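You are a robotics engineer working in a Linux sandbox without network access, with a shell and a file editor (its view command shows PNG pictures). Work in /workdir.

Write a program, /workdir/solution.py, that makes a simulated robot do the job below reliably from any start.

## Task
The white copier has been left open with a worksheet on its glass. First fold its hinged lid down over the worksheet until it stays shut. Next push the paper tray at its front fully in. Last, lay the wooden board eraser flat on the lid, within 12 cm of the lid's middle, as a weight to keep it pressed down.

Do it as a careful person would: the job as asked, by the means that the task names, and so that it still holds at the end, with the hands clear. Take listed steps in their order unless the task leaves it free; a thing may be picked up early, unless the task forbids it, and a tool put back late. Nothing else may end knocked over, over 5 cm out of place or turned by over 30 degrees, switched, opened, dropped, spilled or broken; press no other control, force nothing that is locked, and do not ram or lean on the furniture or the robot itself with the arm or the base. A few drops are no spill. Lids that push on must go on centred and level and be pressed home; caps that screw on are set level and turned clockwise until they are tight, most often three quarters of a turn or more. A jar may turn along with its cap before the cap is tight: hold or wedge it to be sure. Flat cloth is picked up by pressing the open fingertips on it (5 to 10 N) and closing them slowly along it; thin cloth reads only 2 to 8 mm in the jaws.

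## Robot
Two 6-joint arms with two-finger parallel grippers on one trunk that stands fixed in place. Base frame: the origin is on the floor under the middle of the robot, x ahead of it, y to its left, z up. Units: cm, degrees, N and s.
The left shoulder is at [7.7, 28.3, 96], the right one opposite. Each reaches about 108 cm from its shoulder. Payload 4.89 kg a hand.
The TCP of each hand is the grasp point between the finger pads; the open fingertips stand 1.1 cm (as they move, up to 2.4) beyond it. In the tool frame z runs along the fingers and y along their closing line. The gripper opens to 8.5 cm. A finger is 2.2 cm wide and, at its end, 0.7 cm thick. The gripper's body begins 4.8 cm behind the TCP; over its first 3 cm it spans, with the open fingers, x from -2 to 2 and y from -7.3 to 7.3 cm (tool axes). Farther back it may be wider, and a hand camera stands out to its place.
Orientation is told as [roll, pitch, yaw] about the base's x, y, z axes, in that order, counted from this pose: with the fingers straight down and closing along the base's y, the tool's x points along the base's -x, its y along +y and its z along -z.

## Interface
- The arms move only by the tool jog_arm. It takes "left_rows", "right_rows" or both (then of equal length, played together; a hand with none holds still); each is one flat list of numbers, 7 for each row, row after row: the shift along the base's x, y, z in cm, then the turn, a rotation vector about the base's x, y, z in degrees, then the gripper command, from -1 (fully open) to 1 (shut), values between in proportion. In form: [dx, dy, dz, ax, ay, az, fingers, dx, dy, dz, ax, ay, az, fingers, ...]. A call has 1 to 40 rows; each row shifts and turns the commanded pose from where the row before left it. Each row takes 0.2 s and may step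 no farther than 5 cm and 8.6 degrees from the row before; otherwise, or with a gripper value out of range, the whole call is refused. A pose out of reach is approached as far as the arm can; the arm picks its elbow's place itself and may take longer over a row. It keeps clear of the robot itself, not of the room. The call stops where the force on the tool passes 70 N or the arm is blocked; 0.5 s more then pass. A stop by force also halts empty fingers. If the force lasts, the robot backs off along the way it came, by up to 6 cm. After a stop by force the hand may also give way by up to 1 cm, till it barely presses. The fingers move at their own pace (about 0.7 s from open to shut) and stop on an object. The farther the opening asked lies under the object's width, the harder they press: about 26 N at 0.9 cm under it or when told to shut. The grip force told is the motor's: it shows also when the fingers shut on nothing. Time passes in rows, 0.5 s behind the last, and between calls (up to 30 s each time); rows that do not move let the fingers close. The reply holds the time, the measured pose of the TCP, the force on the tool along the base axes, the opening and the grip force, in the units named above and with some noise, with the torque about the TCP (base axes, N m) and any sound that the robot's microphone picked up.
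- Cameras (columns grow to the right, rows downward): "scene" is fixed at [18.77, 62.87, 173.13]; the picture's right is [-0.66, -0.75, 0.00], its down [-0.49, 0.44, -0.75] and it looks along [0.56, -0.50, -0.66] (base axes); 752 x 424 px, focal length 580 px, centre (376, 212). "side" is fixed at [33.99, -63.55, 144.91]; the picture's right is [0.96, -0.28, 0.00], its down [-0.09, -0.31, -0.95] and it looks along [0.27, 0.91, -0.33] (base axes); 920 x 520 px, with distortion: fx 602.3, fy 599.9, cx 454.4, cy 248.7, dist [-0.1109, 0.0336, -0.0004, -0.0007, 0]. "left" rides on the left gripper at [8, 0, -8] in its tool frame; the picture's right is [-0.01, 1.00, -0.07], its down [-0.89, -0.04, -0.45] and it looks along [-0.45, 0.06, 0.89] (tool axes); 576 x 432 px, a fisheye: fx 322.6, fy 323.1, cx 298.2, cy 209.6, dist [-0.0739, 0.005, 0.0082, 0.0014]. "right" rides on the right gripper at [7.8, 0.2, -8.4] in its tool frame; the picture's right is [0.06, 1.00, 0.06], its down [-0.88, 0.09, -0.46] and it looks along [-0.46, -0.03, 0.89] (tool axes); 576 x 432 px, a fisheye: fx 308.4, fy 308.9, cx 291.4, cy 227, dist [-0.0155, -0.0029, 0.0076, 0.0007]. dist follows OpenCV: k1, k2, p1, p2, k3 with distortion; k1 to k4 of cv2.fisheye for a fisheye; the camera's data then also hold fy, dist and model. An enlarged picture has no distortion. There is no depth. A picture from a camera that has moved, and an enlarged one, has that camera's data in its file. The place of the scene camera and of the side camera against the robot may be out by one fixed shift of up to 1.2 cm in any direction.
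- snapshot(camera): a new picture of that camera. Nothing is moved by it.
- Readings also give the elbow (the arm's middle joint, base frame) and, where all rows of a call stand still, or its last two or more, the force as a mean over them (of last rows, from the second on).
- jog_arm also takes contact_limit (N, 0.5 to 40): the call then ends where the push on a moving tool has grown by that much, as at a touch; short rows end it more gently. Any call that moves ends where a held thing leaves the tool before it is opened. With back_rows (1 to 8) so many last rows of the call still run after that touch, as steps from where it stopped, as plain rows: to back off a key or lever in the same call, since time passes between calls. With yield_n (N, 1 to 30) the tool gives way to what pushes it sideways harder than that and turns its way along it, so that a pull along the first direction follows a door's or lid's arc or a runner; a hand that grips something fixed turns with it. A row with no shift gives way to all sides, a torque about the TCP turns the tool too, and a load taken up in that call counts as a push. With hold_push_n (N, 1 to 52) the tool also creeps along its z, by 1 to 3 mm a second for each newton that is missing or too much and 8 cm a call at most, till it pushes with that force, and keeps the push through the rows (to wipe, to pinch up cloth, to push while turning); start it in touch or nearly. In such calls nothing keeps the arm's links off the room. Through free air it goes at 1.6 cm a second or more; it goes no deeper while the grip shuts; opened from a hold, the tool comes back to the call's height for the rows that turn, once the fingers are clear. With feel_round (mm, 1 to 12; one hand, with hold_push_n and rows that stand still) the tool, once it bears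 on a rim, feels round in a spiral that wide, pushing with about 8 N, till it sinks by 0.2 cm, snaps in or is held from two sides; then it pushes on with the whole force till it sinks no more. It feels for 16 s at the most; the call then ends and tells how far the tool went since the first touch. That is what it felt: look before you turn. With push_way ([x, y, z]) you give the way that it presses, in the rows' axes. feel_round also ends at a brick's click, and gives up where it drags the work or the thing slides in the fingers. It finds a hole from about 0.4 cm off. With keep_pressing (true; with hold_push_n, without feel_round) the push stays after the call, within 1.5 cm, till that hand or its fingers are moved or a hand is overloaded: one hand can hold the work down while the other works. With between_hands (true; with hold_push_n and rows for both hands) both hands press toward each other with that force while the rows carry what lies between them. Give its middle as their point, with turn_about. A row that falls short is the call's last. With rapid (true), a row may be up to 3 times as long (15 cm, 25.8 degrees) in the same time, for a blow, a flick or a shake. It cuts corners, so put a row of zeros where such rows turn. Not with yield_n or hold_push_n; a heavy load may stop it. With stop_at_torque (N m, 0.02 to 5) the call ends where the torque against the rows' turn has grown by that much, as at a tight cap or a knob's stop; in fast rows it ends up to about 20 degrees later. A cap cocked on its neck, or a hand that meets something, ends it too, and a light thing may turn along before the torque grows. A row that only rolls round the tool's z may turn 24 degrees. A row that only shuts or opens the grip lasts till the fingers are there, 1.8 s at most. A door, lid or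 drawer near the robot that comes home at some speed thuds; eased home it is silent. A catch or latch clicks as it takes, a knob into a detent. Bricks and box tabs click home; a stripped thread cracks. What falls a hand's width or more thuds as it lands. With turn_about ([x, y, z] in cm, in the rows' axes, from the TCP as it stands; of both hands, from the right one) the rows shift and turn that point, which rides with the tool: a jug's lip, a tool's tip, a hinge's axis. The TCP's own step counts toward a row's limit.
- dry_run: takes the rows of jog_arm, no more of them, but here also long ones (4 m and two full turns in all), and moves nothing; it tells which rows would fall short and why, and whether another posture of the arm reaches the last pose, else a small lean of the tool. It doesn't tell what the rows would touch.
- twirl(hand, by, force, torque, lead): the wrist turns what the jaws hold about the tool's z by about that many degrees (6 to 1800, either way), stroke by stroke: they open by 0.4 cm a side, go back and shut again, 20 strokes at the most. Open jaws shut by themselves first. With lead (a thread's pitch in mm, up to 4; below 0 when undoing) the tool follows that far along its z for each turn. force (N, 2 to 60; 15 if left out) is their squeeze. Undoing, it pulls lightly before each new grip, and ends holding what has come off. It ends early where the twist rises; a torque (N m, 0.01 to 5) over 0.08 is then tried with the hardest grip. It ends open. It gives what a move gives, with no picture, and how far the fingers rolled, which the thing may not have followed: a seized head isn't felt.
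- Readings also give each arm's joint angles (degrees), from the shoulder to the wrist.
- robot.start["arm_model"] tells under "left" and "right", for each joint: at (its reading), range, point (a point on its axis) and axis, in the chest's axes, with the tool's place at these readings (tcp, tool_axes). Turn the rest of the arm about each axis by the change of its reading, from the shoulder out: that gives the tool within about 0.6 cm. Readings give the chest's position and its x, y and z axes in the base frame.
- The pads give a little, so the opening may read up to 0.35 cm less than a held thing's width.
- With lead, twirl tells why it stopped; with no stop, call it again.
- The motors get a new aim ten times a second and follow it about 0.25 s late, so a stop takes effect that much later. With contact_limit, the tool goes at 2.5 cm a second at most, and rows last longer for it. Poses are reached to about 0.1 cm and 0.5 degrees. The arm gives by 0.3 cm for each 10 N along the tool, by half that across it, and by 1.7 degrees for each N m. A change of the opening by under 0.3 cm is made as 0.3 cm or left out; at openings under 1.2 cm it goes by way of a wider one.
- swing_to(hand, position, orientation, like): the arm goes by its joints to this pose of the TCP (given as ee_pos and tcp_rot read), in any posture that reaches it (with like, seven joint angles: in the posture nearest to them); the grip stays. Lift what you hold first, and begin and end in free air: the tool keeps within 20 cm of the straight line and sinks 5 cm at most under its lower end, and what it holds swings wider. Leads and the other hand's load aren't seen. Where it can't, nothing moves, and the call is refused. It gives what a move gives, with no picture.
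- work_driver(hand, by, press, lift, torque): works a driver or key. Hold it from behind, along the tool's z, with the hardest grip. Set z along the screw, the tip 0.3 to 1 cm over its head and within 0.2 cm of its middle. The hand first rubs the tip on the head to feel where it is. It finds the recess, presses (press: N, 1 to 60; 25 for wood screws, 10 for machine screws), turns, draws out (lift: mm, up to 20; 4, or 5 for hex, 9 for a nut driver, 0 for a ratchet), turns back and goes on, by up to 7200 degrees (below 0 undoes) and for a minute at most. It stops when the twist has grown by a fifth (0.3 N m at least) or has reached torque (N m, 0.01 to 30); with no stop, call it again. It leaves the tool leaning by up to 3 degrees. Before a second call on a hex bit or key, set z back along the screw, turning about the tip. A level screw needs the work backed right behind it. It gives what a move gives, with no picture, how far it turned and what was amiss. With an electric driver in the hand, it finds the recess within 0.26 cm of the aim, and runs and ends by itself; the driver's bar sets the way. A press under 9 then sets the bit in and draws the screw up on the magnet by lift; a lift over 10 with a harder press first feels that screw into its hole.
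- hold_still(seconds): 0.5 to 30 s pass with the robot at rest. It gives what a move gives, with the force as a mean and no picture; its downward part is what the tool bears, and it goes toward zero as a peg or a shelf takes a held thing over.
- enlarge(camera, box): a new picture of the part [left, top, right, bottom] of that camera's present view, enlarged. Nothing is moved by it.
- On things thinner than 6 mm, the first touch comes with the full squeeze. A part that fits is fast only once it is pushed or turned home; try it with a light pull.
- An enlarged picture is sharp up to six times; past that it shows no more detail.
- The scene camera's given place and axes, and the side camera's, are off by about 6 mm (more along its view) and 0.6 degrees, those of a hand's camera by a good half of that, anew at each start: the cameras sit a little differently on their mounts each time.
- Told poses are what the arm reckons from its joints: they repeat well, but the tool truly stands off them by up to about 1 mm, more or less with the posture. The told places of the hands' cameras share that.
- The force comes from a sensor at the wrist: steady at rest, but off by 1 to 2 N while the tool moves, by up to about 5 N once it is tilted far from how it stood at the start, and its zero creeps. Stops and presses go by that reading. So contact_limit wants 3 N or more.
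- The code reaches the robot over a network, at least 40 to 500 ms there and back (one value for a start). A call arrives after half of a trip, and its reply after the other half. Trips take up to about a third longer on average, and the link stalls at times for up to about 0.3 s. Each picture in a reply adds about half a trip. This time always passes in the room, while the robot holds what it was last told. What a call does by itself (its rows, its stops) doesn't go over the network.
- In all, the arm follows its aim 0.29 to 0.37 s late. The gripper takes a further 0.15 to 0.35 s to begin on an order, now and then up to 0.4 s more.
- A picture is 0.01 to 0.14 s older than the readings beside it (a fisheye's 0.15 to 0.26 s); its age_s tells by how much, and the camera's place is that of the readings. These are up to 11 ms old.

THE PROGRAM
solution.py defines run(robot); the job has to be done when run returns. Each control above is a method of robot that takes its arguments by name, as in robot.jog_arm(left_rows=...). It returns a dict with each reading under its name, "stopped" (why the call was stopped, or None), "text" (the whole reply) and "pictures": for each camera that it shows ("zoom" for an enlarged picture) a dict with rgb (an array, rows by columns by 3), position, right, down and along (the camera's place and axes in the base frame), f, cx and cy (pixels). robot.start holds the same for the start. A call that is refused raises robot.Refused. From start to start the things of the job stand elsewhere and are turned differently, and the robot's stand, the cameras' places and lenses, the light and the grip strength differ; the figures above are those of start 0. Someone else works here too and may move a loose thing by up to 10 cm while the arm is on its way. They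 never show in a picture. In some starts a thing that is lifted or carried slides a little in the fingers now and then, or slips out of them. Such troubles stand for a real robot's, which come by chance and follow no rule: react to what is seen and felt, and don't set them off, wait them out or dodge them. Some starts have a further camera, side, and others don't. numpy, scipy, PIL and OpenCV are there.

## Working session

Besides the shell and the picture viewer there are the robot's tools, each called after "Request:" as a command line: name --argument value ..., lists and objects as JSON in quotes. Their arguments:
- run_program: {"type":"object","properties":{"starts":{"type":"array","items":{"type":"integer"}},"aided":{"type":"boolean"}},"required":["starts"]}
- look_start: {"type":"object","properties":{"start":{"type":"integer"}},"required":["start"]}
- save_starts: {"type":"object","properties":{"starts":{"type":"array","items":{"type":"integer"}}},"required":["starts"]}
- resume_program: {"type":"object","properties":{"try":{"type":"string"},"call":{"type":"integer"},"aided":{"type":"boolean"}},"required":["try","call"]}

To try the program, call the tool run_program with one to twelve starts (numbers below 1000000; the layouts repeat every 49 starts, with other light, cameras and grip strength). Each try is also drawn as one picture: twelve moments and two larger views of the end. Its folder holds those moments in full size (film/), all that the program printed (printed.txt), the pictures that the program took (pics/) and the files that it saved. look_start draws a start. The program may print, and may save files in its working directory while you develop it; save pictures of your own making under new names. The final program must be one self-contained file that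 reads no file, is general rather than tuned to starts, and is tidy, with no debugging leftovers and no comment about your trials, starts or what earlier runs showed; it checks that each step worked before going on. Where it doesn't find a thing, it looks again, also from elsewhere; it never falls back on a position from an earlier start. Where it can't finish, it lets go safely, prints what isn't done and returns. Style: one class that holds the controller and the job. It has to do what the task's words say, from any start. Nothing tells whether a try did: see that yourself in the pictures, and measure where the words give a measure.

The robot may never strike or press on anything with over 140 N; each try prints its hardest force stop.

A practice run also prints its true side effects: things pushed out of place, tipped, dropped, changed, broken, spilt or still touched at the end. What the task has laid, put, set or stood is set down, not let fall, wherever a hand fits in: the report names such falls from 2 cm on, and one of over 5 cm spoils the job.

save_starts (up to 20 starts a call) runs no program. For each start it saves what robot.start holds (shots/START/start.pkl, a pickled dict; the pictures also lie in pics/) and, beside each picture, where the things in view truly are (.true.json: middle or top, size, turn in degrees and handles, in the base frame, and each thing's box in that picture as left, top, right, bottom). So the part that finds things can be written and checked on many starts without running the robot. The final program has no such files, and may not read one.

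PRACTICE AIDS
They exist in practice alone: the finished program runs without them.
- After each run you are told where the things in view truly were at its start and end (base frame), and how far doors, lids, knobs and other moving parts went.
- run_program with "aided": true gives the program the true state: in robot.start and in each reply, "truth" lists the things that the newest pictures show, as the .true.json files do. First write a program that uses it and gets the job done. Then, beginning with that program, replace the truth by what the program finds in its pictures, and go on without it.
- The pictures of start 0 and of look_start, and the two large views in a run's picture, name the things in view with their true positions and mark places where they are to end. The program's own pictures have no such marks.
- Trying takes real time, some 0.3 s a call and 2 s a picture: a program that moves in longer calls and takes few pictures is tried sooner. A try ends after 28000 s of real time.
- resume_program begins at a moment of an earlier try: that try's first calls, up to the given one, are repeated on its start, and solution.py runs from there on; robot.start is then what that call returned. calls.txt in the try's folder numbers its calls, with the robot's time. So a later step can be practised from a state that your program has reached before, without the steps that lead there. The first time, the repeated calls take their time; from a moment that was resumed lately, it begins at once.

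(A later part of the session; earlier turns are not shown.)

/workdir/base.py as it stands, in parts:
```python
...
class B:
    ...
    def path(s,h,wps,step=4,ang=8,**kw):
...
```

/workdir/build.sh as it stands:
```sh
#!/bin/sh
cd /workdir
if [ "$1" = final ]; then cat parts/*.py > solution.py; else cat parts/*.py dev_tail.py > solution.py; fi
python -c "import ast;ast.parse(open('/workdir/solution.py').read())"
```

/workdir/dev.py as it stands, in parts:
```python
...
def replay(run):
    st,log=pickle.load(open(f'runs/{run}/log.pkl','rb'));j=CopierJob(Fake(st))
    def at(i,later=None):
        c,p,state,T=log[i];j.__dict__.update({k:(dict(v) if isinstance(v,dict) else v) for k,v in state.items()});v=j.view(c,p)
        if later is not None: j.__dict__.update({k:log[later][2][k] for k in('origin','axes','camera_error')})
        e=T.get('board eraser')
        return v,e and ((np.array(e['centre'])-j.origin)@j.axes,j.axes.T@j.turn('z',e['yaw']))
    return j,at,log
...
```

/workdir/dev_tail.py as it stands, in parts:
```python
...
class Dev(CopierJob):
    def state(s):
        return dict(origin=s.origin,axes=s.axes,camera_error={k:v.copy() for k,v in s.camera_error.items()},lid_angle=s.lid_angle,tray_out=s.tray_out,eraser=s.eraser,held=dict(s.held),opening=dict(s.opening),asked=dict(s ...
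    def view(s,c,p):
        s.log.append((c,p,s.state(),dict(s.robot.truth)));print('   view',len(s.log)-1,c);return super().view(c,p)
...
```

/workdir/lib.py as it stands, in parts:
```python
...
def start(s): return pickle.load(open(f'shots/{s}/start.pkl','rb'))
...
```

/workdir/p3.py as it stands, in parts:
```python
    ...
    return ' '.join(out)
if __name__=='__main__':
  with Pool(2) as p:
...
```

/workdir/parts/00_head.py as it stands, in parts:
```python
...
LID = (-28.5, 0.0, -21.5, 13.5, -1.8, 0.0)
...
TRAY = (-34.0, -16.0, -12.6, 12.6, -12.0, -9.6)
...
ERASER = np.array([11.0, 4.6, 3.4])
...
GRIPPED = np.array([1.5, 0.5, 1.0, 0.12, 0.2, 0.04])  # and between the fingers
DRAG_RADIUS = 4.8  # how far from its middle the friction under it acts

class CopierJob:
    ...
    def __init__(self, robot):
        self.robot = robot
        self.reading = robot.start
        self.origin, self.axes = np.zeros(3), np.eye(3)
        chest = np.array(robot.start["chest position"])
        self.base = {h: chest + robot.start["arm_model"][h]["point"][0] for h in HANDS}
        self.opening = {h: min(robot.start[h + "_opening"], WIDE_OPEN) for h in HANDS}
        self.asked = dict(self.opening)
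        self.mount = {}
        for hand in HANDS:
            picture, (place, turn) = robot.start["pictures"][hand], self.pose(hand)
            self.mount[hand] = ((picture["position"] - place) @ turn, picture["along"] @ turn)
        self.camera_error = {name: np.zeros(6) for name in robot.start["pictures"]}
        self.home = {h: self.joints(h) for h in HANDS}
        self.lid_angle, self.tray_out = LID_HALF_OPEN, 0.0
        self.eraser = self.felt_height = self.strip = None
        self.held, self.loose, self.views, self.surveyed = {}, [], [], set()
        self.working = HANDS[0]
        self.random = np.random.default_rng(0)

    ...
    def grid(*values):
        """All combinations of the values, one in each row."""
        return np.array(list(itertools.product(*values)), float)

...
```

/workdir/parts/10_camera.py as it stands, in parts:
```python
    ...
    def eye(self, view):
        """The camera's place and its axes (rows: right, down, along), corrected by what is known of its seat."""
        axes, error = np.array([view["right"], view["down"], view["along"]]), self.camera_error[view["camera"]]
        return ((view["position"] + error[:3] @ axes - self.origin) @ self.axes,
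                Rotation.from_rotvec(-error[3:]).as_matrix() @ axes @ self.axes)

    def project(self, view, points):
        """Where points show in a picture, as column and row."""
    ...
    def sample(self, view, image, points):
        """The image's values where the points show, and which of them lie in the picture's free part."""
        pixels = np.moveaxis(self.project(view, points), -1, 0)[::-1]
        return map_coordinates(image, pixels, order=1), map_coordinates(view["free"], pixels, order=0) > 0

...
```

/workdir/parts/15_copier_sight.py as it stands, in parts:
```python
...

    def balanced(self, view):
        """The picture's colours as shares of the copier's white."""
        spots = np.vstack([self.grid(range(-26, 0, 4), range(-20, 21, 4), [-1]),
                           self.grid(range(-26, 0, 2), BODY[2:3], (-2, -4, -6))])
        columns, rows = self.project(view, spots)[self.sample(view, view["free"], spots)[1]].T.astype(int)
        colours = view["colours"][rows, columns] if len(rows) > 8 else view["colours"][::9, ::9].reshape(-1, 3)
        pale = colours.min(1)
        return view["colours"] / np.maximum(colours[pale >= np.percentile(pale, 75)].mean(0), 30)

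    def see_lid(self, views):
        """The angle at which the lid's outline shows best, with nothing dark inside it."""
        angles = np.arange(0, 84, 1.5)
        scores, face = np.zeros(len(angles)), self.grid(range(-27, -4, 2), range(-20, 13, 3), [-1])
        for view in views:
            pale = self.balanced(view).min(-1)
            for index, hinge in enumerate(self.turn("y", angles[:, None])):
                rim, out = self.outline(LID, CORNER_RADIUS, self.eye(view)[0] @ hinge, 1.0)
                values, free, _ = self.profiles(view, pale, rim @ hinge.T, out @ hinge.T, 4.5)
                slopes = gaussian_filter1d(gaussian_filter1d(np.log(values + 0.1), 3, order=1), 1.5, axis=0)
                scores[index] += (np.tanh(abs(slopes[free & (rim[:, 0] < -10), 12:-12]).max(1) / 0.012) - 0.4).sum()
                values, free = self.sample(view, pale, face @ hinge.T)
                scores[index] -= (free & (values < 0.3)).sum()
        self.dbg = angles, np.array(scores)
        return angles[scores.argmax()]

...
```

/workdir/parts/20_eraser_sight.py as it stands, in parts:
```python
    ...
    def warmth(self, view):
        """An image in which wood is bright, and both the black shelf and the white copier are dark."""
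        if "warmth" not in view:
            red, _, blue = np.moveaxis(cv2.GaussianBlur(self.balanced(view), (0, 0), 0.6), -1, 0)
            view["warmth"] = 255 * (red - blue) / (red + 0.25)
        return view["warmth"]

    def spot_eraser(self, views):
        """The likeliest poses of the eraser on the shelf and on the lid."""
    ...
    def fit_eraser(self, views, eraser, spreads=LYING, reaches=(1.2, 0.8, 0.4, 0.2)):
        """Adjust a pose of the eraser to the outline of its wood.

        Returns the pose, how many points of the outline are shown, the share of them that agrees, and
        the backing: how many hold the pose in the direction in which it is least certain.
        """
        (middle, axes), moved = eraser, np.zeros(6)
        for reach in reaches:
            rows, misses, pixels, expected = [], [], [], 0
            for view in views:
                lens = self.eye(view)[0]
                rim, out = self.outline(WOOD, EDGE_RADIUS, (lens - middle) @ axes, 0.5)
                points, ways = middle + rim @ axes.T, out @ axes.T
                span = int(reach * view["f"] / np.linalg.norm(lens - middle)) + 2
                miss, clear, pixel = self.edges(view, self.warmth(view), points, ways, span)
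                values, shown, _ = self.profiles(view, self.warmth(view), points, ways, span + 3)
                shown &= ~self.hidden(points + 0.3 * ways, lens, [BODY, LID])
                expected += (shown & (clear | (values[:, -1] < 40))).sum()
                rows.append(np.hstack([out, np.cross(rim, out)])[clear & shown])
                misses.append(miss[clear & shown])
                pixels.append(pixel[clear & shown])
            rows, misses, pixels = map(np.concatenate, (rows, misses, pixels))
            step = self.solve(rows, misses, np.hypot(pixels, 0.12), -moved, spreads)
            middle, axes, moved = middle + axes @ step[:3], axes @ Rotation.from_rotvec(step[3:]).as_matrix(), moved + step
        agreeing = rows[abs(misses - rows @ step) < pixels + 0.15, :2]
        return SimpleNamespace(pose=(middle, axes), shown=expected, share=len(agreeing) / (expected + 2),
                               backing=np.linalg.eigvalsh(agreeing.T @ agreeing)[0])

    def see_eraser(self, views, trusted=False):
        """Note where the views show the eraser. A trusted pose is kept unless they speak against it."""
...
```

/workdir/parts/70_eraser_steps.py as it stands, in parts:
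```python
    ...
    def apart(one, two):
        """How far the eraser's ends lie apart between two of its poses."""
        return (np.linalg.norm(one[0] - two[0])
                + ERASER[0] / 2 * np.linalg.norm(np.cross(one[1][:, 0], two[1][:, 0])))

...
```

View /workdir/v/a.png

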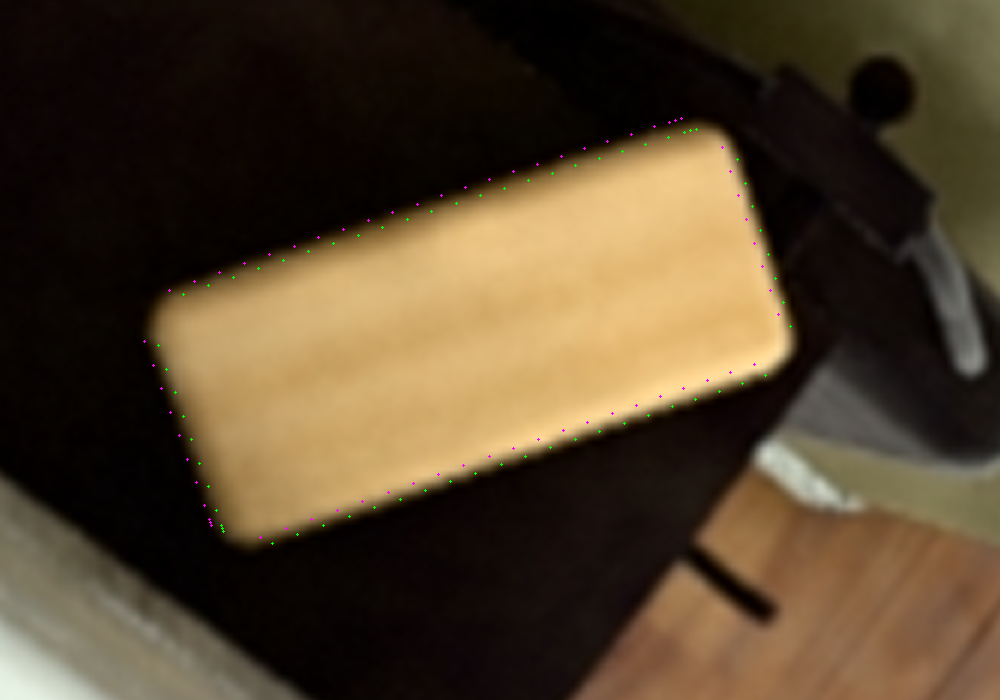

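```bash
cd /workdir && python - <<'EOF'
import re
def sub(f,a,b):
    s=open(f).read();assert s.count(a)==1,(f,a,s.count(a));open(f,'w').write(s.replace(a,b))
f='parts/15_copier_sight.py'
s=open(f).read();a=s.index('    def balanced');b=s.index('    def see_lid')
s=s[:a]+'''    def balanced(self, view):
        """The picture's colours as shares of the copier's white, as this camera last saw it from above."""
        spots = self.grid(range(-26, 0, 3), range(-20, 21, 3), [-1])
        columns, rows = self.project(view, spots)[self.sample(view, view["free"], spots)[1]].T.astype(int)
        if len(rows) > 20 and self.eye(view)[0][2] > 12:
            colours = view["colours"][rows, columns]
            pale = colours.min(1)
            self.white[view["camera"]] = np.maximum(colours[pale >= np.percentile(pale, 75)].mean(0), 30)
        return view["colours"] / self.white[view["camera"]]

'''+s[b:]
s=re.sub(r' *self\.dbg = .*\n','',s)
open(f,'w').write(s)
sub('parts/00_head.py','        self.home = ','        self.white = {name: np.full(3, 210.0) for name in self.camera_error}\n        self.home = ')
f='parts/20_eraser_sight.py'
sub(f,'255 * (red - blue) / (red + 0.25)','WK * (red - blue) / (red + WO)')
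sub(f,'eraser, np.zeros(6)','eraser, np.zeros(7)')
sub(f,'np.hstack([out, np.cross(rim, out)])','np.column_stack([out, np.cross(rim, out), np.ones(len(rim))])')
sub(f,'-moved, spreads)','-moved, np.append(spreads, SWELL))')
sub(f,'points, ways = middle + rim @ axes.T','points, ways = middle + (rim + moved[6] * out) @ axes.T')
sub(f,'from_rotvec(step[3:])','from_rotvec(step[3:6])')
sub('parts/00_head.py','DRAG_RADIUS =','SWELL = 0.05  # how much larger or smaller it may look all round\nWK, WO = 340, 0.6\nDRAG_RADIUS =')
EOF
cat > edit.py <<'EOF'
def sub(f,a,b):
    f='/workdir/parts/'+[x for x in __import__('os').listdir('/workdir/parts') if x.startswith(f)][0]
    s=open(f).read();assert s.count(a)==1,(f,a,s.count(a));open(f,'w').write(s.replace(a,b))
def method(f,name,new):
    f='/workdir/parts/'+[x for x in __import__('os').listdir('/workdir/parts') if x.startswith(f)][0]
    import re
    s=open(f).read();a=s.index('    def %s('%name);m=re.search(r'\n\n(    (def |@|# ---)|\ndef )',s[a:]);b=a+m.start()+1 if m else len(s)
    open(f,'w').write(s[:a]+new.strip('\n')+'\n'+s[b:])
EOF
cat > p4.py <<'EOF'
from dev import *
import dev,re
np.set_printoptions(precision=2,suppress=True,linewidth=200)
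from multiprocessing import Pool
def one(run):
  j,at,log=replay(run);txt=open(f'runs/{run}/printed.txt').read();out=[]
  for m in re.finditer(r'view (\d+) \w+\n(?:COPIER.*\n)?(?:    fit.*\n)+(ERASER|HELD)',txt):
    i=int(m[1]);v,e=at(i,min(i+1,len(log)-1));j.balanced(v)
    if m[2]=='HELD' or e is None: continue
    fs=[j.fit_eraser([v],g) for g in j.spot_eraser([v])];f=j.fit_eraser([v],e)
    j.eraser=None;j.see_eraser([v])
    wrong=[(round(g.share,2),round(g.backing,1)) for g in fs if j.apart(g.pose,e)>1.5 and g.share>.45 and g.backing>1.5]
    out.append((run,i,j.eye(v)[0][2],f.shown,f.share,f.backing,j.apart(f.pose,e),j.apart(j.eraser,e) if j.eraser else -1,wrong))
  return out
if __name__=='__main__':
  if len(sys.argv)>2: exec(sys.argv[2],dev.__dict__)
  R=[os.path.basename(r) for r in sorted(glob.glob('runs/'+sys.argv[1]+'_*'))]
  O=sum(Pool(2).map(one,R),[])
  for o in O:
    if o[4]<.75 or o[6]>.35 or not 0<=o[7]<.35 or o[8]: print('%s %d z%.0f shown %d share %.2f back %.1f err %.2f found %.2f %s'%o)
  A=np.array([o[2:8] for o in O]);print(len(O),'median',np.median(A,0),'mean',A.mean(0))
EOF
export OMP_NUM_THREADS=1; python p4.py 017; python p4.py 017 "WK,WO=255,.25";python p4.py 017 "WK,WO=700,2."
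```

```text
017_start5 17 z22 shown 55 share 0.96 back 13.5 err 0.35 found 0.34 []
017_start5 18 z2 shown 14 share 0.88 back 2.7 err 0.46 found -1.00 []
017_start5 20 z1 shown 4 share 0.67 back 0.6 err 0.24 found -1.00 []
017_start5 21 z-0 shown 38 share 0.95 back 8.5 err 0.13 found -1.00 []
24 median [15.02 64.    0.97 13.08  0.1   0.08] mean [12.77 57.    0.95 13.37  0.13 -0.03]
017_start5 17 z22 shown 55 share 0.96 back 13.5 err 0.36 found 0.34 []
017_start5 18 z2 shown 14 share 0.88 back 2.7 err 0.49 found -1.00 []
017_start5 20 z1 shown 4 share 0.67 back 0.6 err 0.04 found -1.00 []
24 median [15.02 61.    0.97 13.02  0.09  0.08] mean [12.77 55.5   0.94 12.81  0.13  0.02]
017_start5 18 z2 shown 14 share 0.88 back 2.7 err 0.42 found 10.40 [(np.float64(0.82), np.float64(2.7))]
017_start5 20 z1 shown 4 share 0.67 back 0.6 err 0.14 found -1.00 []
017_start5 21 z-0 shown 38 share 0.95 back 8.5 err 0.15 found -1.00 []
24 median [15.02 64.    0.97 13.36  0.1   0.09] mean [12.77 57.67  0.95 13.68  0.12  0.45]
```

```bash
cd /workdir && sed -i "s/felt_height=s.felt_height,/felt_height=s.felt_height,white=dict(s.white),/" dev_tail.py && ./build.sh && cat > brief.sh <<'EOF'
#!/bin/sh
for d in /workdir/runs/$1_*; do echo "== $(basename $d)"; grep -E "^(LID|TRAY|SHORT|ERASER|GRASP|NUDGE|HELD|TROUBLE|CRASH|Not|  REFUSED|  DRY|END)" $d/printed.txt | sed 's/  */ /g;s/ tilt 0//g' | cut -c1-150 | tr '\n' '|'; echo; done
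EOF
chmod +x brief.sh
```

```text
(no output)
```

Request:
run_program --starts '[3,4,6,7,10,11,13,15,16,18]' --aided true

```text
start 3: the program ran to its end; ended at 185 s after 79 calls; force stops 0; side effects: none; picture: runs/018_start3/film.png
truly, at the start (base frame, cm): copier lid middle [76.2, 32.2, 104.2], turned to 54.5 degrees (shut 0.0, open 80.0); copier paper tray middle [58.4, 21.8, 81.8], slid to 10.0 (shut 0.0, open 22.0); board eraser middle [84.4, 6.4, 82.5], turned -122.0 degrees
truly, at the end (base frame, cm): copier lid middle [72.3, 28.6, 92.1], turned to -0.0 degrees (shut 0.0, open 80.0); copier paper tray middle [65.8, 28.5, 81.8], slid to 0.0 (shut 0.0, open 22.0); board eraser middle [72.2, 28.6, 94.7], turned -122.0 degrees
truly, parts that move: copier lid turns from 0 (shut) to 80 (open) degrees: 54.5 at the start, -0 to 54.5 on the way, -0 at the end; copier paper tray slides from 0 (shut) to 220 (open) mm: 100 at the start, -0 to 100 on the way, 0 at the end; copier power key slides from 0 (shut) to 3 (open) mm: -0 at the start, -0 to -0 on the way, -0 at the end; copier copy key slides from 0 (shut) to 3 (open) mm: -0 at the start, -0 to -0 on the way, -0 at the end

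start 4: the program ran to its end; ended at 150 s after 64 calls; force stops 0; side effects: none; picture: runs/018_start4/film.png
truly, at the start (base frame, cm): copier lid middle [85.4, -24.4, 102.4], turned to 50.0 degrees (shut 0.0, open 80.0); copier paper tray middle [67.3, -21.6, 80.8], slid to 8.43 (shut 0.0, open 22.0); board eraser middle [83.1, -49.3, 81.5], turned -38.0 degrees; framed tulip picture middle [74.1, -62.9, 133.5], turned -175.0 degrees
truly, at the end (base frame, cm): copier lid middle [81.0, -24.8, 91.1], turned to -0.0 degrees (shut 0.0, open 80.0); copier paper tray middle [75.7, -20.9, 80.8], slid to 0.0 (shut 0.0, open 22.0); board eraser middle [81.0, -24.8, 93.7], turned -37.0 degrees; framed tulip picture middle [74.1, -62.9, 133.5], turned -175.0 degrees
truly, parts that move: copier lid turns from 0 (shut) to 80 (open) degrees: 50 at the start, -0 to 50 on the way, -0 at the end; copier paper tray slides from 0 (shut) to 220 (open) mm: 84.3 at the start, -0 to 84.3 on the way, 0 at the end; copier power key slides from 0 (shut) to 3 (open) mm: -0 at the start, -0 to -0 on the way, -0 at the end; copier copy key slides from 0 (shut) to 3 (open) mm: -0 at the start, -0 to -0 on the way, -0 at the end

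start 6: the program ran to its end; ended at 220 s after 78 calls; force stops 0; side effects: none; picture: runs/018_start6/film.png
truly, at the start (base frame, cm): copier lid middle [75.8, 38.8, 103.3], turned to 50.0 degrees (shut 0.0, open 80.0); copier paper tray middle [57.3, 28.1, 81.6], slid to 11.59 (shut 0.0, open 22.0); board eraser middle [89.6, 20.9, 82.3], turned 26.0 degrees
truly, at the end (base frame, cm): copier lid middle [72.5, 35.9, 91.9], turned to -0.0 degrees (shut 0.0, open 80.0); copier paper tray middle [66.0, 35.8, 81.6], slid to 0.0 (shut 0.0, open 22.0); board eraser middle [72.2, 35.9, 94.5], turned -13.0 degrees
truly, parts that move: copier lid turns from 0 (shut) to 80 (open) degrees: 50 at the start, -0 to 50 on the way, -0 at the end; copier paper tray slides from 0 (shut) to 220 (open) mm: 115.9 at the start, -0 to 115.9 on the way, 0 at the end; copier power key slides from 0 (shut) to 3 (open) mm: -0 at the start, -0 to -0 on the way, -0 at the end; copier copy key slides from 0 (shut) to 3 (open) mm: -0 at the start, -0 to -0 on the way, -0 at the end

start 7: the program ran to its end; ended at 149 s after 68 calls; force stops 0; side effects: none; picture: runs/018_start7/film.png
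truly, at the start (base frame, cm): copier lid middle [82.7, -34.0, 103.8], turned to 53.8 degrees (shut 0.0, open 80.0); copier paper tray middle [63.9, -30.3, 81.6], slid to 8.59 (shut 0.0, open 22.0); board eraser middle [78.0, -59.1, 82.3], turned 75.0 degrees; framed tulip picture middle [68.7, -71.8, 134.3], turned -178.0 degrees
truly, at the end (base frame, cm): copier lid middle [77.7, -34.2, 91.9], turned to -0.0 degrees (shut 0.0, open 80.0); copier paper tray middle [72.6, -30.1, 81.6], slid to 0.0 (shut 0.0, open 22.0); board eraser middle [77.6, -34.0, 94.5], turned 75.0 degrees; framed tulip picture middle [68.7, -71.8, 134.3], turned -178.0 degrees
truly, parts that move: copier lid turns from 0 (shut) to 80 (open) degrees: 53.8 at the start, -0 to 53.8 on the way, -0 at the end; copier paper tray slides from 0 (shut) to 220 (open) mm: 85.9 at the start, -0 to 85.9 on the way, 0 at the end; copier power key slides from 0 (shut) to 3 (open) mm: -0 at the start, -0 to -0 on the way, -0 at the end; copier copy key slides from 0 (shut) to 3 (open) mm: -0 at the start, -0 to -0 on the way, -0 at the end

start 10: the program ran to its end; ended at 258 s after 114 calls; force stops 0; side effects: none; picture: runs/018_start10/film.png
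truly, at the start (base frame, cm): copier lid middle [97.2, -26.9, 103.8], turned to 55.7 degrees (shut 0.0, open 80.0); copier paper tray middle [78.1, -21.3, 81.2], slid to 8.97 (shut 0.0, open 22.0); board eraser middle [92.4, -52.0, 81.9], turned 173.0 degrees
truly, at the end (base frame, cm): copier lid middle [91.7, -26.5, 91.5], turned to -0.0 degrees (shut 0.0, open 80.0); copier paper tray middle [87.0, -21.9, 81.2], slid to 0.0 (shut 0.0, open 22.0); board eraser middle [91.6, -26.3, 94.1], turned 147.0 degrees
truly, parts that move: copier lid turns from 0 (shut) to 80 (open) degrees: 55.7 at the start, -0 to 55.7 on the way, -0 at the end; copier paper tray slides from 0 (shut) to 220 (open) mm: 89.7 at the start, -0 to 89.7 on the way, 0 at the end; copier power key slides from 0 (shut) to 3 (open) mm: -0 at the start, -0 to -0 on the way, -0 at the end; copier copy key slides from 0 (shut) to 3 (open) mm: -0 at the start, -0 to -0 on the way, -0 at the end

start 11: the program ran to its end; ended at 152 s after 64 calls; force stops 0; side effects: none; picture: runs/018_start11/film.png
truly, at the start (base frame, cm): copier lid middle [77.3, -48.0, 101.8], turned to 50.0 degrees (shut 0.0, open 80.0); copier paper tray middle [56.8, -41.6, 80.2], slid to 11.63 (shut 0.0, open 22.0); board eraser middle [64.3, -69.4, 80.9], turned 6.0 degrees
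truly, at the end (base frame, cm): copier lid middle [72.8, -47.5, 90.5], turned to -0.0 degrees (shut 0.0, open 80.0); copier paper tray middle [68.4, -42.8, 80.2], slid to 0.0 (shut 0.0, open 22.0); board eraser middle [72.8, -47.3, 93.1], turned 5.0 degrees
truly, parts that move: copier lid turns from 0 (shut) to 80 (open) degrees: 50 at the start, -0 to 50 on the way, -0 at the end; copier paper tray slides from 0 (shut) to 220 (open) mm: 116.3 at the start, -0 to 116.3 on the way, 0 at the end; copier power key slides from 0 (shut) to 3 (open) mm: -0 at the start, -0 to -0 on the way, -0 at the end; copier copy key slides from 0 (shut) to 3 (open) mm: -0 at the start, -0 to -0 on the way, -0 at the end

start 13: the program ran to its end; ended at 157 s after 64 calls; force stops 0; side effects: none; picture: runs/018_start13/film.png
truly, at the start (base frame, cm): copier lid middle [92.4, -11.1, 103.6], turned to 53.7 degrees (shut 0.0, open 80.0); copier paper tray middle [72.5, -9.1, 81.3], slid to 9.49 (shut 0.0, open 22.0); board eraser middle [86.6, -37.6, 82.0], turned 84.0 degrees
truly, at the end (base frame, cm): copier lid middle [87.3, -11.7, 91.6], turned to -0.0 degrees (shut 0.0, open 80.0); copier paper tray middle [81.9, -8.0, 81.3], slid to 0.0 (shut 0.0, open 22.0); board eraser middle [85.5, -11.8, 94.2], turned 114.0 degrees
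truly, parts that move: copier lid turns from 0 (shut) to 80 (open) degrees: 53.7 at the start, -0 to 53.7 on the way, -0 at the end; copier paper tray slides from 0 (shut) to 220 (open) mm: 94.9 at the start, -0 to 94.9 on the way, 0 at the end; copier power key slides from 0 (shut) to 3 (open) mm: -0 at the start, -0 to -0 on the way, -0 at the end; copier copy key slides from 0 (shut) to 3 (open) mm: -0 at the start, -0 to -0 on the way, -0 at the end

start 15: the program ran to its end; ended at 149 s after 60 calls; force stops 0; side effects: none; picture: runs/018_start15/film.png
truly, at the start (base frame, cm): copier lid middle [82.5, 22.1, 102.4], turned to 50.0 degrees (shut 0.0, open 80.0); copier paper tray middle [64.3, 10.5, 80.7], slid to 11.75 (shut 0.0, open 22.0); board eraser middle [90.5, -3.3, 81.4], turned 12.0 degrees
truly, at the end (base frame, cm): copier lid middle [79.3, 19.0, 91.0], turned to -0.0 degrees (shut 0.0, open 80.0); copier paper tray middle [72.8, 18.7, 80.7], slid to 0.0 (shut 0.0, open 22.0); board eraser middle [76.1, 16.3, 93.6], turned 12.0 degrees
truly, parts that move: copier lid turns from 0 (shut) to 80 (open) degrees: 50 at the start, -0 to 50 on the way, -0 at the end; copier paper tray slides from 0 (shut) to 220 (open) mm: 117.5 at the start, -0 to 117.5 on the way, 0 at the end; copier power key slides from 0 (shut) to 3 (open) mm: -0 at the start, -0 to -0 on the way, -0 at the end; copier copy key slides from 0 (shut) to 3 (open) mm: -0 at the start, -0 to -0 on the way, -0 at the end

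start 16: the program ran to its end; ended at 153 s after 63 calls; force stops 0; side effects: none; picture: runs/018_start16/film.png
truly, at the start (base frame, cm): copier lid middle [92.8, -25.4, 101.9], turned to 48.3 degrees (shut 0.0, open 80.0); copier paper tray middle [74.9, -20.1, 80.6], slid to 9.03 (shut 0.0, open 22.0); board eraser middle [89.9, -51.0, 81.3], turned -30.0 degrees
truly, at the end (base frame, cm): copier lid middle [88.7, -25.1, 90.9], turned to -0.0 degrees (shut 0.0, open 80.0); copier paper tray middle [84.0, -20.6, 80.6], slid to 0.0 (shut 0.0, open 22.0); board eraser middle [88.6, -24.8, 93.5], turned -29.0 degrees
truly, parts that move: copier lid turns from 0 (shut) to 80 (open) degrees: 48.3 at the start, -0 to 48.3 on the way, -0 at the end; copier paper tray slides from 0 (shut) to 220 (open) mm: 90.3 at the start, -0 to 90.3 on the way, 0 at the end; copier power key slides from 0 (shut) to 3 (open) mm: -0 at the start, -0 to -0 on the way, -0 at the end; copier copy key slides from 0 (shut) to 3 (open) mm: -0 at the start, -0 to -0 on the way, -0 at the end

start 18: the program ran to its end; ended at 147 s after 60 calls; force stops 0; side effects: none; picture: runs/018_start18/film.png
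truly, at the start (base frame, cm): copier lid middle [88.9, 23.0, 104.1], turned to 56.3 degrees (shut 0.0, open 80.0); copier paper tray middle [71.1, 13.6, 81.5], slid to 9.11 (shut 0.0, open 22.0); board eraser middle [96.1, -6.0, 82.2], turned 56.0 degrees
truly, at the end (base frame, cm): copier lid middle [84.6, 19.4, 91.8], turned to -0.0 degrees (shut 0.0, open 80.0); copier paper tray middle [78.1, 19.4, 81.5], slid to 0.0 (shut 0.0, open 22.0); board eraser middle [79.9, 15.8, 94.4], turned 57.0 degrees
truly, parts that move: copier lid turns from 0 (shut) to 80 (open) degrees: 56.3 at the start, -0 to 56.3 on the way, -0 at the end; copier paper tray slides from 0 (shut) to 220 (open) mm: 91.1 at the start, -0 to 91.1 on the way, 0 at the end; copier power key slides from 0 (shut) to 3 (open) mm: -0 at the start, -0 to -0 on the way, -0 at the end; copier copy key slides from 0 (shut) to 3 (open) mm: -0 at the start, -0 to -0 on the way, -0 at the end
```

```bash
cd /workdir && ./brief.sh 018; export OMP_NUM_THREADS=1; python p4.py 018; python p4.py 018 "WK,WO=255,.25"
```

```text
== 018_start10
LID 55.5 55.7|TRAY 9.0 8.97|SHORT -0.25|LID 0.0 -0.0|SHORT -0.28|TRAY 0.2 0.0|ERASER [-11.9 -29.69 -10.51] -3 TRUE [-11.93 -29.48 -10.57] -3 0|GRASP merit -0.69 room -0.04 right [180. 6. 8.5 -1.3 0. 0. ] 6.5 0.2s|NUDGE right [ 0. -20. -23.7] [ -4.46-31.07j -12.67-34.74j] expected [-16.39-29.05j] -27|ERASER [-15.64 -28.3 -10.5 ] -3 TRUE [-17.47 -27.65 -10.57] -3 0|GRASP merit -1.75 room -0.60 right [ 0. -14. -3. 1.3 0. 0. ] 6.5 0.2s|NUDGE right [ 30. -10. -24.3] [ -8.21-29.73j -16.91-32.02j] expected [-21.89-27.31j] -31|ERASER [-17.65 -27.67 -10.5 ] -4 TRUE [-17.68 -27.56 -10.57] -3 0|GRASP merit -2.29 room -0.88 right [ 0. -18. 0. 0.5 0. 0. ] 6.5 0.2s|NUDGE right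 [-120. -20. -25.5] [-25.08-26.22j -17.09-26.71j] expected [-10.77-29.03j] -14|ERASER [-17.48 -27.69 -10.49] -4 TRUE [-17.68 -27.56 -10.57] -3 0|ERASER [-10.64 -29.09 -10.49] -11 TRUE [-10.76 -29. -10.57] -11 0|GRASP merit -0.91 room -0.04 right [180. 14. 6.5 -3.6 0. 0. ] 6.5 0.2s|NUDGE right [ 30. -30. -23.7] [ -3.27-30.46j -11.9 -33.01j] expected [-16.46-27.82j] -34|ERASER [-10.84 -29.11 -10.49] -11 TRUE [-10.76 -29. -10.57] -11 0|ERASER [-18.37 -28.43 -10.5 ] -21 TRUE [-18.42 -28.42 -10.57] -21 0|GRASP merit -0.13 room 0.47 right [180. 24. 4. -4.1 1. 0. ] 8.5 0.2s|NUDGE right [-120. -20. -25.5] [-25.72-26.63j -16.73-27.16j] expected [-10.96-30.56j] -30|ERASER [-18.27 -28.43 -10.49] -21 TRUE [-18.42 -28.42 -10.57] -21 0|ERASER [-11.43 -31.17 -10.5 ] -30 TRUE [-11.52 -31.16 -10.57] -30 0|GRASP merit 1.04 room 1.20 right [ 0. 28. 5. -1.8 0. 0. ] 6.5 0.2s|ERASER [-11.47 -31.31 -10.49] -30 TRUE [-11.52 -31.16 -10.57] -30 0|HELD [-1.47 0. 1.05] [-1.47 0. 1.05] [-11.32 -30.93 -6.17] -30 TRUE [-11.34 -30.84 -5.97] -30 5|HELD [-1.47 0. 1.05] [-1.47 0. 1.05] [-14.36 -4.04 5.32] -30 TRUE [-14.46 -3.99 5.43] -29 5|ERASER [-14.37 -3.99 1.7 ] -29 TRUE [-14.47 -3.89 1.63] -29 0|END t 258.1|
== 018_start11
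LID 49.5 50.0|TRAY 11.8 11.63|SHORT -0.05|LID 0.0 -0.0|SHORT -0.53|TRAY 1.0 0.0|ERASER [-20.58 -26.94 -10.5 ] 12 TRUE [-20.48 -26.78 -10.43] 12 0|GRASP merit 0.72 room 1.20 right [ 0. -44. 10. -3.1 0. 0. ] 6.5 0.4s|ERASER [-20.51 -26.81 -10.49] 12 TRUE [-20.48 -26.78 -10.43] 12 0|HELD [-2.1 -0. 4.45] [-2.1 -0. 4.45] [-20.32 -27.42 -6.32] 11 TRUE [-20.31 -27.47 -6.23] 11 1|HELD [-2.1 -0. 4.45] [-2.1 -0. 4.45] [-14.37 -4.07 5.24] 11 TRUE [-14.33 -4.11 5.27] 11 0|ERASER [-14.36 -3.97 1.7 ] 11 TRUE [-14.35 -3.91 1.77] 11 0|END t 152.0|
== 018_start13
LID 54.0 53.7|TRAY 9.6 9.49|SHORT -0.27|LID 0.0 -0.0|SHORT 0.07|TRAY 0.6 0.0|ERASER [-18.23 -29.83 -10.44] 77 TRUE [-18.08 -30.03 -10.46] 78 0|GRASP merit 1.04 room 1.18 right [ 0. 18. 2. -2.3 0. 0. ] 6.5 0.3s|ERASER [-18.19 -29.83 -10.51] 78 TRUE [-18.08 -30.03 -10.46] 78 0|HELD [-1.98 -0. 0.94] [-1.98 -0. 0.94] [-18. -29.98 -6.12] 78 TRUE [-18. -30.14 -6.06] 78 1|HELD [-1.98 -0. 0.94] [-1.98 -0. 0.94] [-18.41 -7.01 5.22] 88 tilt 1 TRUE [-18.36 -7.16 5.34] 88 1|ERASER [-16.43 -4.08 1.68] -73 TRUE [-16.33 -4.27 1.74] -72 0|END t 157.1|
== 018_start15
LID 49.5 50.0|TRAY 11.8 11.75|SHORT -0.02|LID 0.0 -0.0|SHORT -0.33|TRAY 0.6 0.0|ERASER [-21.75 -28.08 -10.46] -32 TRUE [-21.76 -28.02 -10.53] -32 0|GRASP merit 0.94 room 1.68 right [180. 16. -4.5 -3.1 1. 0. ] 8.5 0.3s|ERASER [-21.75 -28.02 -10.47] -32 TRUE [-21.76 -28.02 -10.53] -32 0|HELD [2.86 0. 0.85] [2.86 0. 0.85] [-22.41 -29.18 -6.16] -32 TRUE [-22.44 -29.16 -5.93] -32 4|HELD [2.86 0. 0.85] [2.86 0. 0.85] [-18.41 -3.95 5.27] -32 TRUE [-18.5 -3.91 5.47] -32 4|ERASER [-18.46 -3.85 1.68] -32 TRUE [-18.5 -3.91 1.67] -32 0|END t 149.2|
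== 018_start16
LID 48.0 48.3|TRAY 9.0 9.03|SHORT -0.12|LID 0.0 -0.0|SHORT -0.36|TRAY 0.6 0.0|ERASER [-11.59 -30.14 -10.51] -27 TRUE [-11.58 -30.11 -10.46] -27 0|GRASP merit 0.62 room 0.98 right [ 0. 28. 5. -3.6 0. 0. ] 6.5 0.3s|ERASER [-11.59 -30.19 -10.51] -27 TRUE [-11.58 -30.11 -10.46] -27 0|HELD [-3.01 0. 0.29] [-3.01 0. 0.29] [-11.39 -29.98 -6.16] -27 tilt 1 TRUE [-11.39 -30. -5.86] -27 5|HELD [-3.01 0. 0.29] [-3.01 0. 0.29] [-14.4 -4.05 5.23] -26 TRUE [-14.41 -4.03 5.54] -27 4|ERASER [-14.46 -4.09 1.7 ] -26 TRUE [-14.41 -4.03 1.74] -26 0|END t 152.8|
== 018_start18
LID 55.5 56.3|TRAY 9.2 9.11|SHORT -0.02|LID 0.0 -0.0|SHORT -0.08|TRAY 0.4 0.0|ERASER [-22.19 -31.11 -10.51] 15 TRUE [-22.22 -31.09 -10.49] 16 0|GRASP merit 1.12 room 1.43 right [ 0. -14. -11. 0. 0. 0.] 6.5 0.2s|ERASER [-22.28 -31.02 -10.52] 16 TRUE [-22.22 -31.09 -10.49] 16 0|HELD [-0.13 0. 1.85] [-0.13 0. 1.85] [-22.39 -30.28 -6.29] 16 TRUE [-22.37 -30.18 -6.29] 16 0|HELD [-0.13 0. 1.85] [-0.13 0. 1.85] [-20.41 -6.98 5.2 ] 16 TRUE [-20.42 -6.9 5.31] 16 0|ERASER [-20.51 -3.9 1.68] 16 TRUE [-20.44 -3.99 1.71] 17 0|END t 146.4|
== 018_start3
LID 54.0 54.5|TRAY 10.0 10.0|SHORT -0.08|LID 0.0 -0.0|SHORT -0.23|TRAY 0.0 0.0|ERASER [-20.24 -28.8 -10.39] 16 TRUE [-20.17 -28.7 -10.43] 16 0|GRASP merit 1.35 room 1.94 left [ 0. -20. 5.5 -0.5 0. 0. ] 6.5 0.3s|ERASER [-11.75 -29.08 -10.49] 15 TRUE [-11.88 -29.13 -10.42] 15 0|GRASP merit 1.41 room 2.18 left [ 0. -24. 1. -1.3 0. 0. ] 6.5 0.2s|ERASER [-11.76 -29.12 -10.49] 15 TRUE [-11.88 -29.13 -10.42] 15 0|HELD [-1.43 0. 2.23] [-1.43 0. 2.23] [-11.67 -29.15 -6.01] 15 TRUE [-11.73 -29.13 -5.92] 15 0|HELD [-1.43 0. 2.23] [-1.43 0. 2.23] [-14.49 -4. 5.19] 16 TRUE [-14.55 -4. 5.18] 16 0|ERASER [-14.44 -4.11 1.69] 16 TRUE [-14.4 -4.13 1.78] 16 0|END t 185.1|
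== 018_start4
LID 51.0 50.0|TRAY 8.4 8.43|SHORT 0.04|LID 0.0 -0.0|SHORT -0.26|TRAY 0.4 0.0|ERASER [-14.42 -28.6 -10.49] -42 TRUE [-14.29 -28.72 -10.44] -43 0|GRASP merit 1.15 room 1.42 right [ 0. 10. 2. -2.3 0. 0. ] 6.5 0.3s|ERASER [-14.27 -28.63 -10.49] -42 TRUE [-14.29 -28.72 -10.44] -43 0|HELD [-2.18 0. 1.01] [-2.14 -0.11 0.96] [-14.15 -28.5 -5.93] -42 tilt 1 TRUE [-14.18 -28.63 -5.94] -42 1|HELD [-2.14 -0.11 0.96] [-2.14 -0.11 0.96] [-14.44 -3.95 5.22] -42 TRUE [-14.18 -28.63 -5.94] -42 1|ERASER [-14.4 -4. 1.7] -42 TRUE [-14.18 -28.63 -5.94] -42 1|END t 150.1|
== 018_start6
LID 49.5 50.0|TRAY 11.6 11.59|SHORT 0.01|LID 0.0 -0.0|SHORT -0.21|TRAY 0.6 0.0|ERASER [-11.55 -26.85 -10.45] -15 TRUE [-11.52 -26.8 -10.39] -16 0|GRASP merit 0.19 room 1.15 left [ 0. 22. -20.5 -4.1 0. 0. ] 7.0 0.3s|NUDGE left [-120. -20. -32.] [-5.59-24.03j -9.3 -32.23j] expected [-14.26-30.48j] -61|ERASER [-11.65 -26.8 -10.5 ] -15 TRUE [-11.49 -26.83 -10.39] -16 0|ERASER [-14.9 -31.05 -10.5 ] -55 TRUE [-14.87 -31.06 -10.39] -55 0|GRASP merit 1.24 room 1.93 left [180. 4. -1.5 -1.3 1. 0. ] 8.5 0.2s|ERASER [-14.89 -31.11 -10.49] -55 TRUE [-14.87 -31.06 -10.39] -55 0|HELD [1.21 0. 1.18] [1.21 0. 1.18] [-15.77 -31.76 -6.02] -55 TRUE [-15.82 -31.82 -5.89] -55 1|HELD [1.21 0. 1.18] [1.21 0. 1.18] [-14.4 -3.96 5.15] -55 TRUE [-14.47 -4.05 5.31] -55 0|ERASER [-14.5 -4.05 1.7 ] -55 TRUE [-14.47 -4.05 1.81] -55 0|END t 219.4|
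== 018_start7
LID 54.0 53.8|TRAY 8.6 8.59|SHORT -0.05|LID 0.0 -0.0|SHORT -0.51|TRAY 0.4 0.0|ERASER [-14.8 -29.22 -10.45] 73 TRUE [-14.77 -29.14 -10.41] 73 0|GRASP merit 1.41 room 2.17 right [ 0. 8. -3. -1.8 0. 0. ] 6.5 0.4s|ERASER [-14.83 -29.14 -10.45] 73 TRUE [-14.77 -29.14 -10.41] 73 0|HELD [-1.68 0. 1.21] [-1.68 0. 1.21] [-15.04 -29.05 -6.08] 74 TRUE [-15.07 -29.03 -6.01] 73 1|HELD [-1.68 0. 1.21] [-1.68 0. 1.21] [-14.41 -3.93 5.21] 74 TRUE [-14.43 -3.94 5.19] 74 1|ERASER [-14.51 -4.06 1.7 ] 74 TRUE [-14.43 -4.04 1.79] 73 0|END t 149.4|
018_start10 18 z1 shown 6 share 0.75 back 0.0 err 0.57 found 1.96 [(np.float64(0.92), np.float64(6.8))]
018_start4 21 z17 shown 20 share 0.27 back 1.0 err 1.28 found 25.81 [(np.float64(0.97), np.float64(13.1))]
41 median [ 6.42 58.    0.96  9.98  0.15  0.17] mean [ 9.93 52.95  0.93  9.65  0.19  0.84]
018_start10 18 z1 shown 6 share 0.75 back 0.0 err 0.58 found 1.97 [(np.float64(0.92), np.float64(6.8))]
018_start10 20 z5 shown 32 share 0.94 back 7.4 err 0.37 found 0.33 []
018_start4 21 z17 shown 20 share 0.32 back 2.0 err 1.67 found 25.80 [(np.float64(0.97), np.float64(13.1))]
018_start7 17 z18 shown 36 share 0.82 back 3.0 err 0.14 found -1.00 []
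41 median [ 6.42 54.    0.96  9.91  0.15  0.16] mean [ 9.93 50.71  0.93  9.19  0.21  0.82]
```

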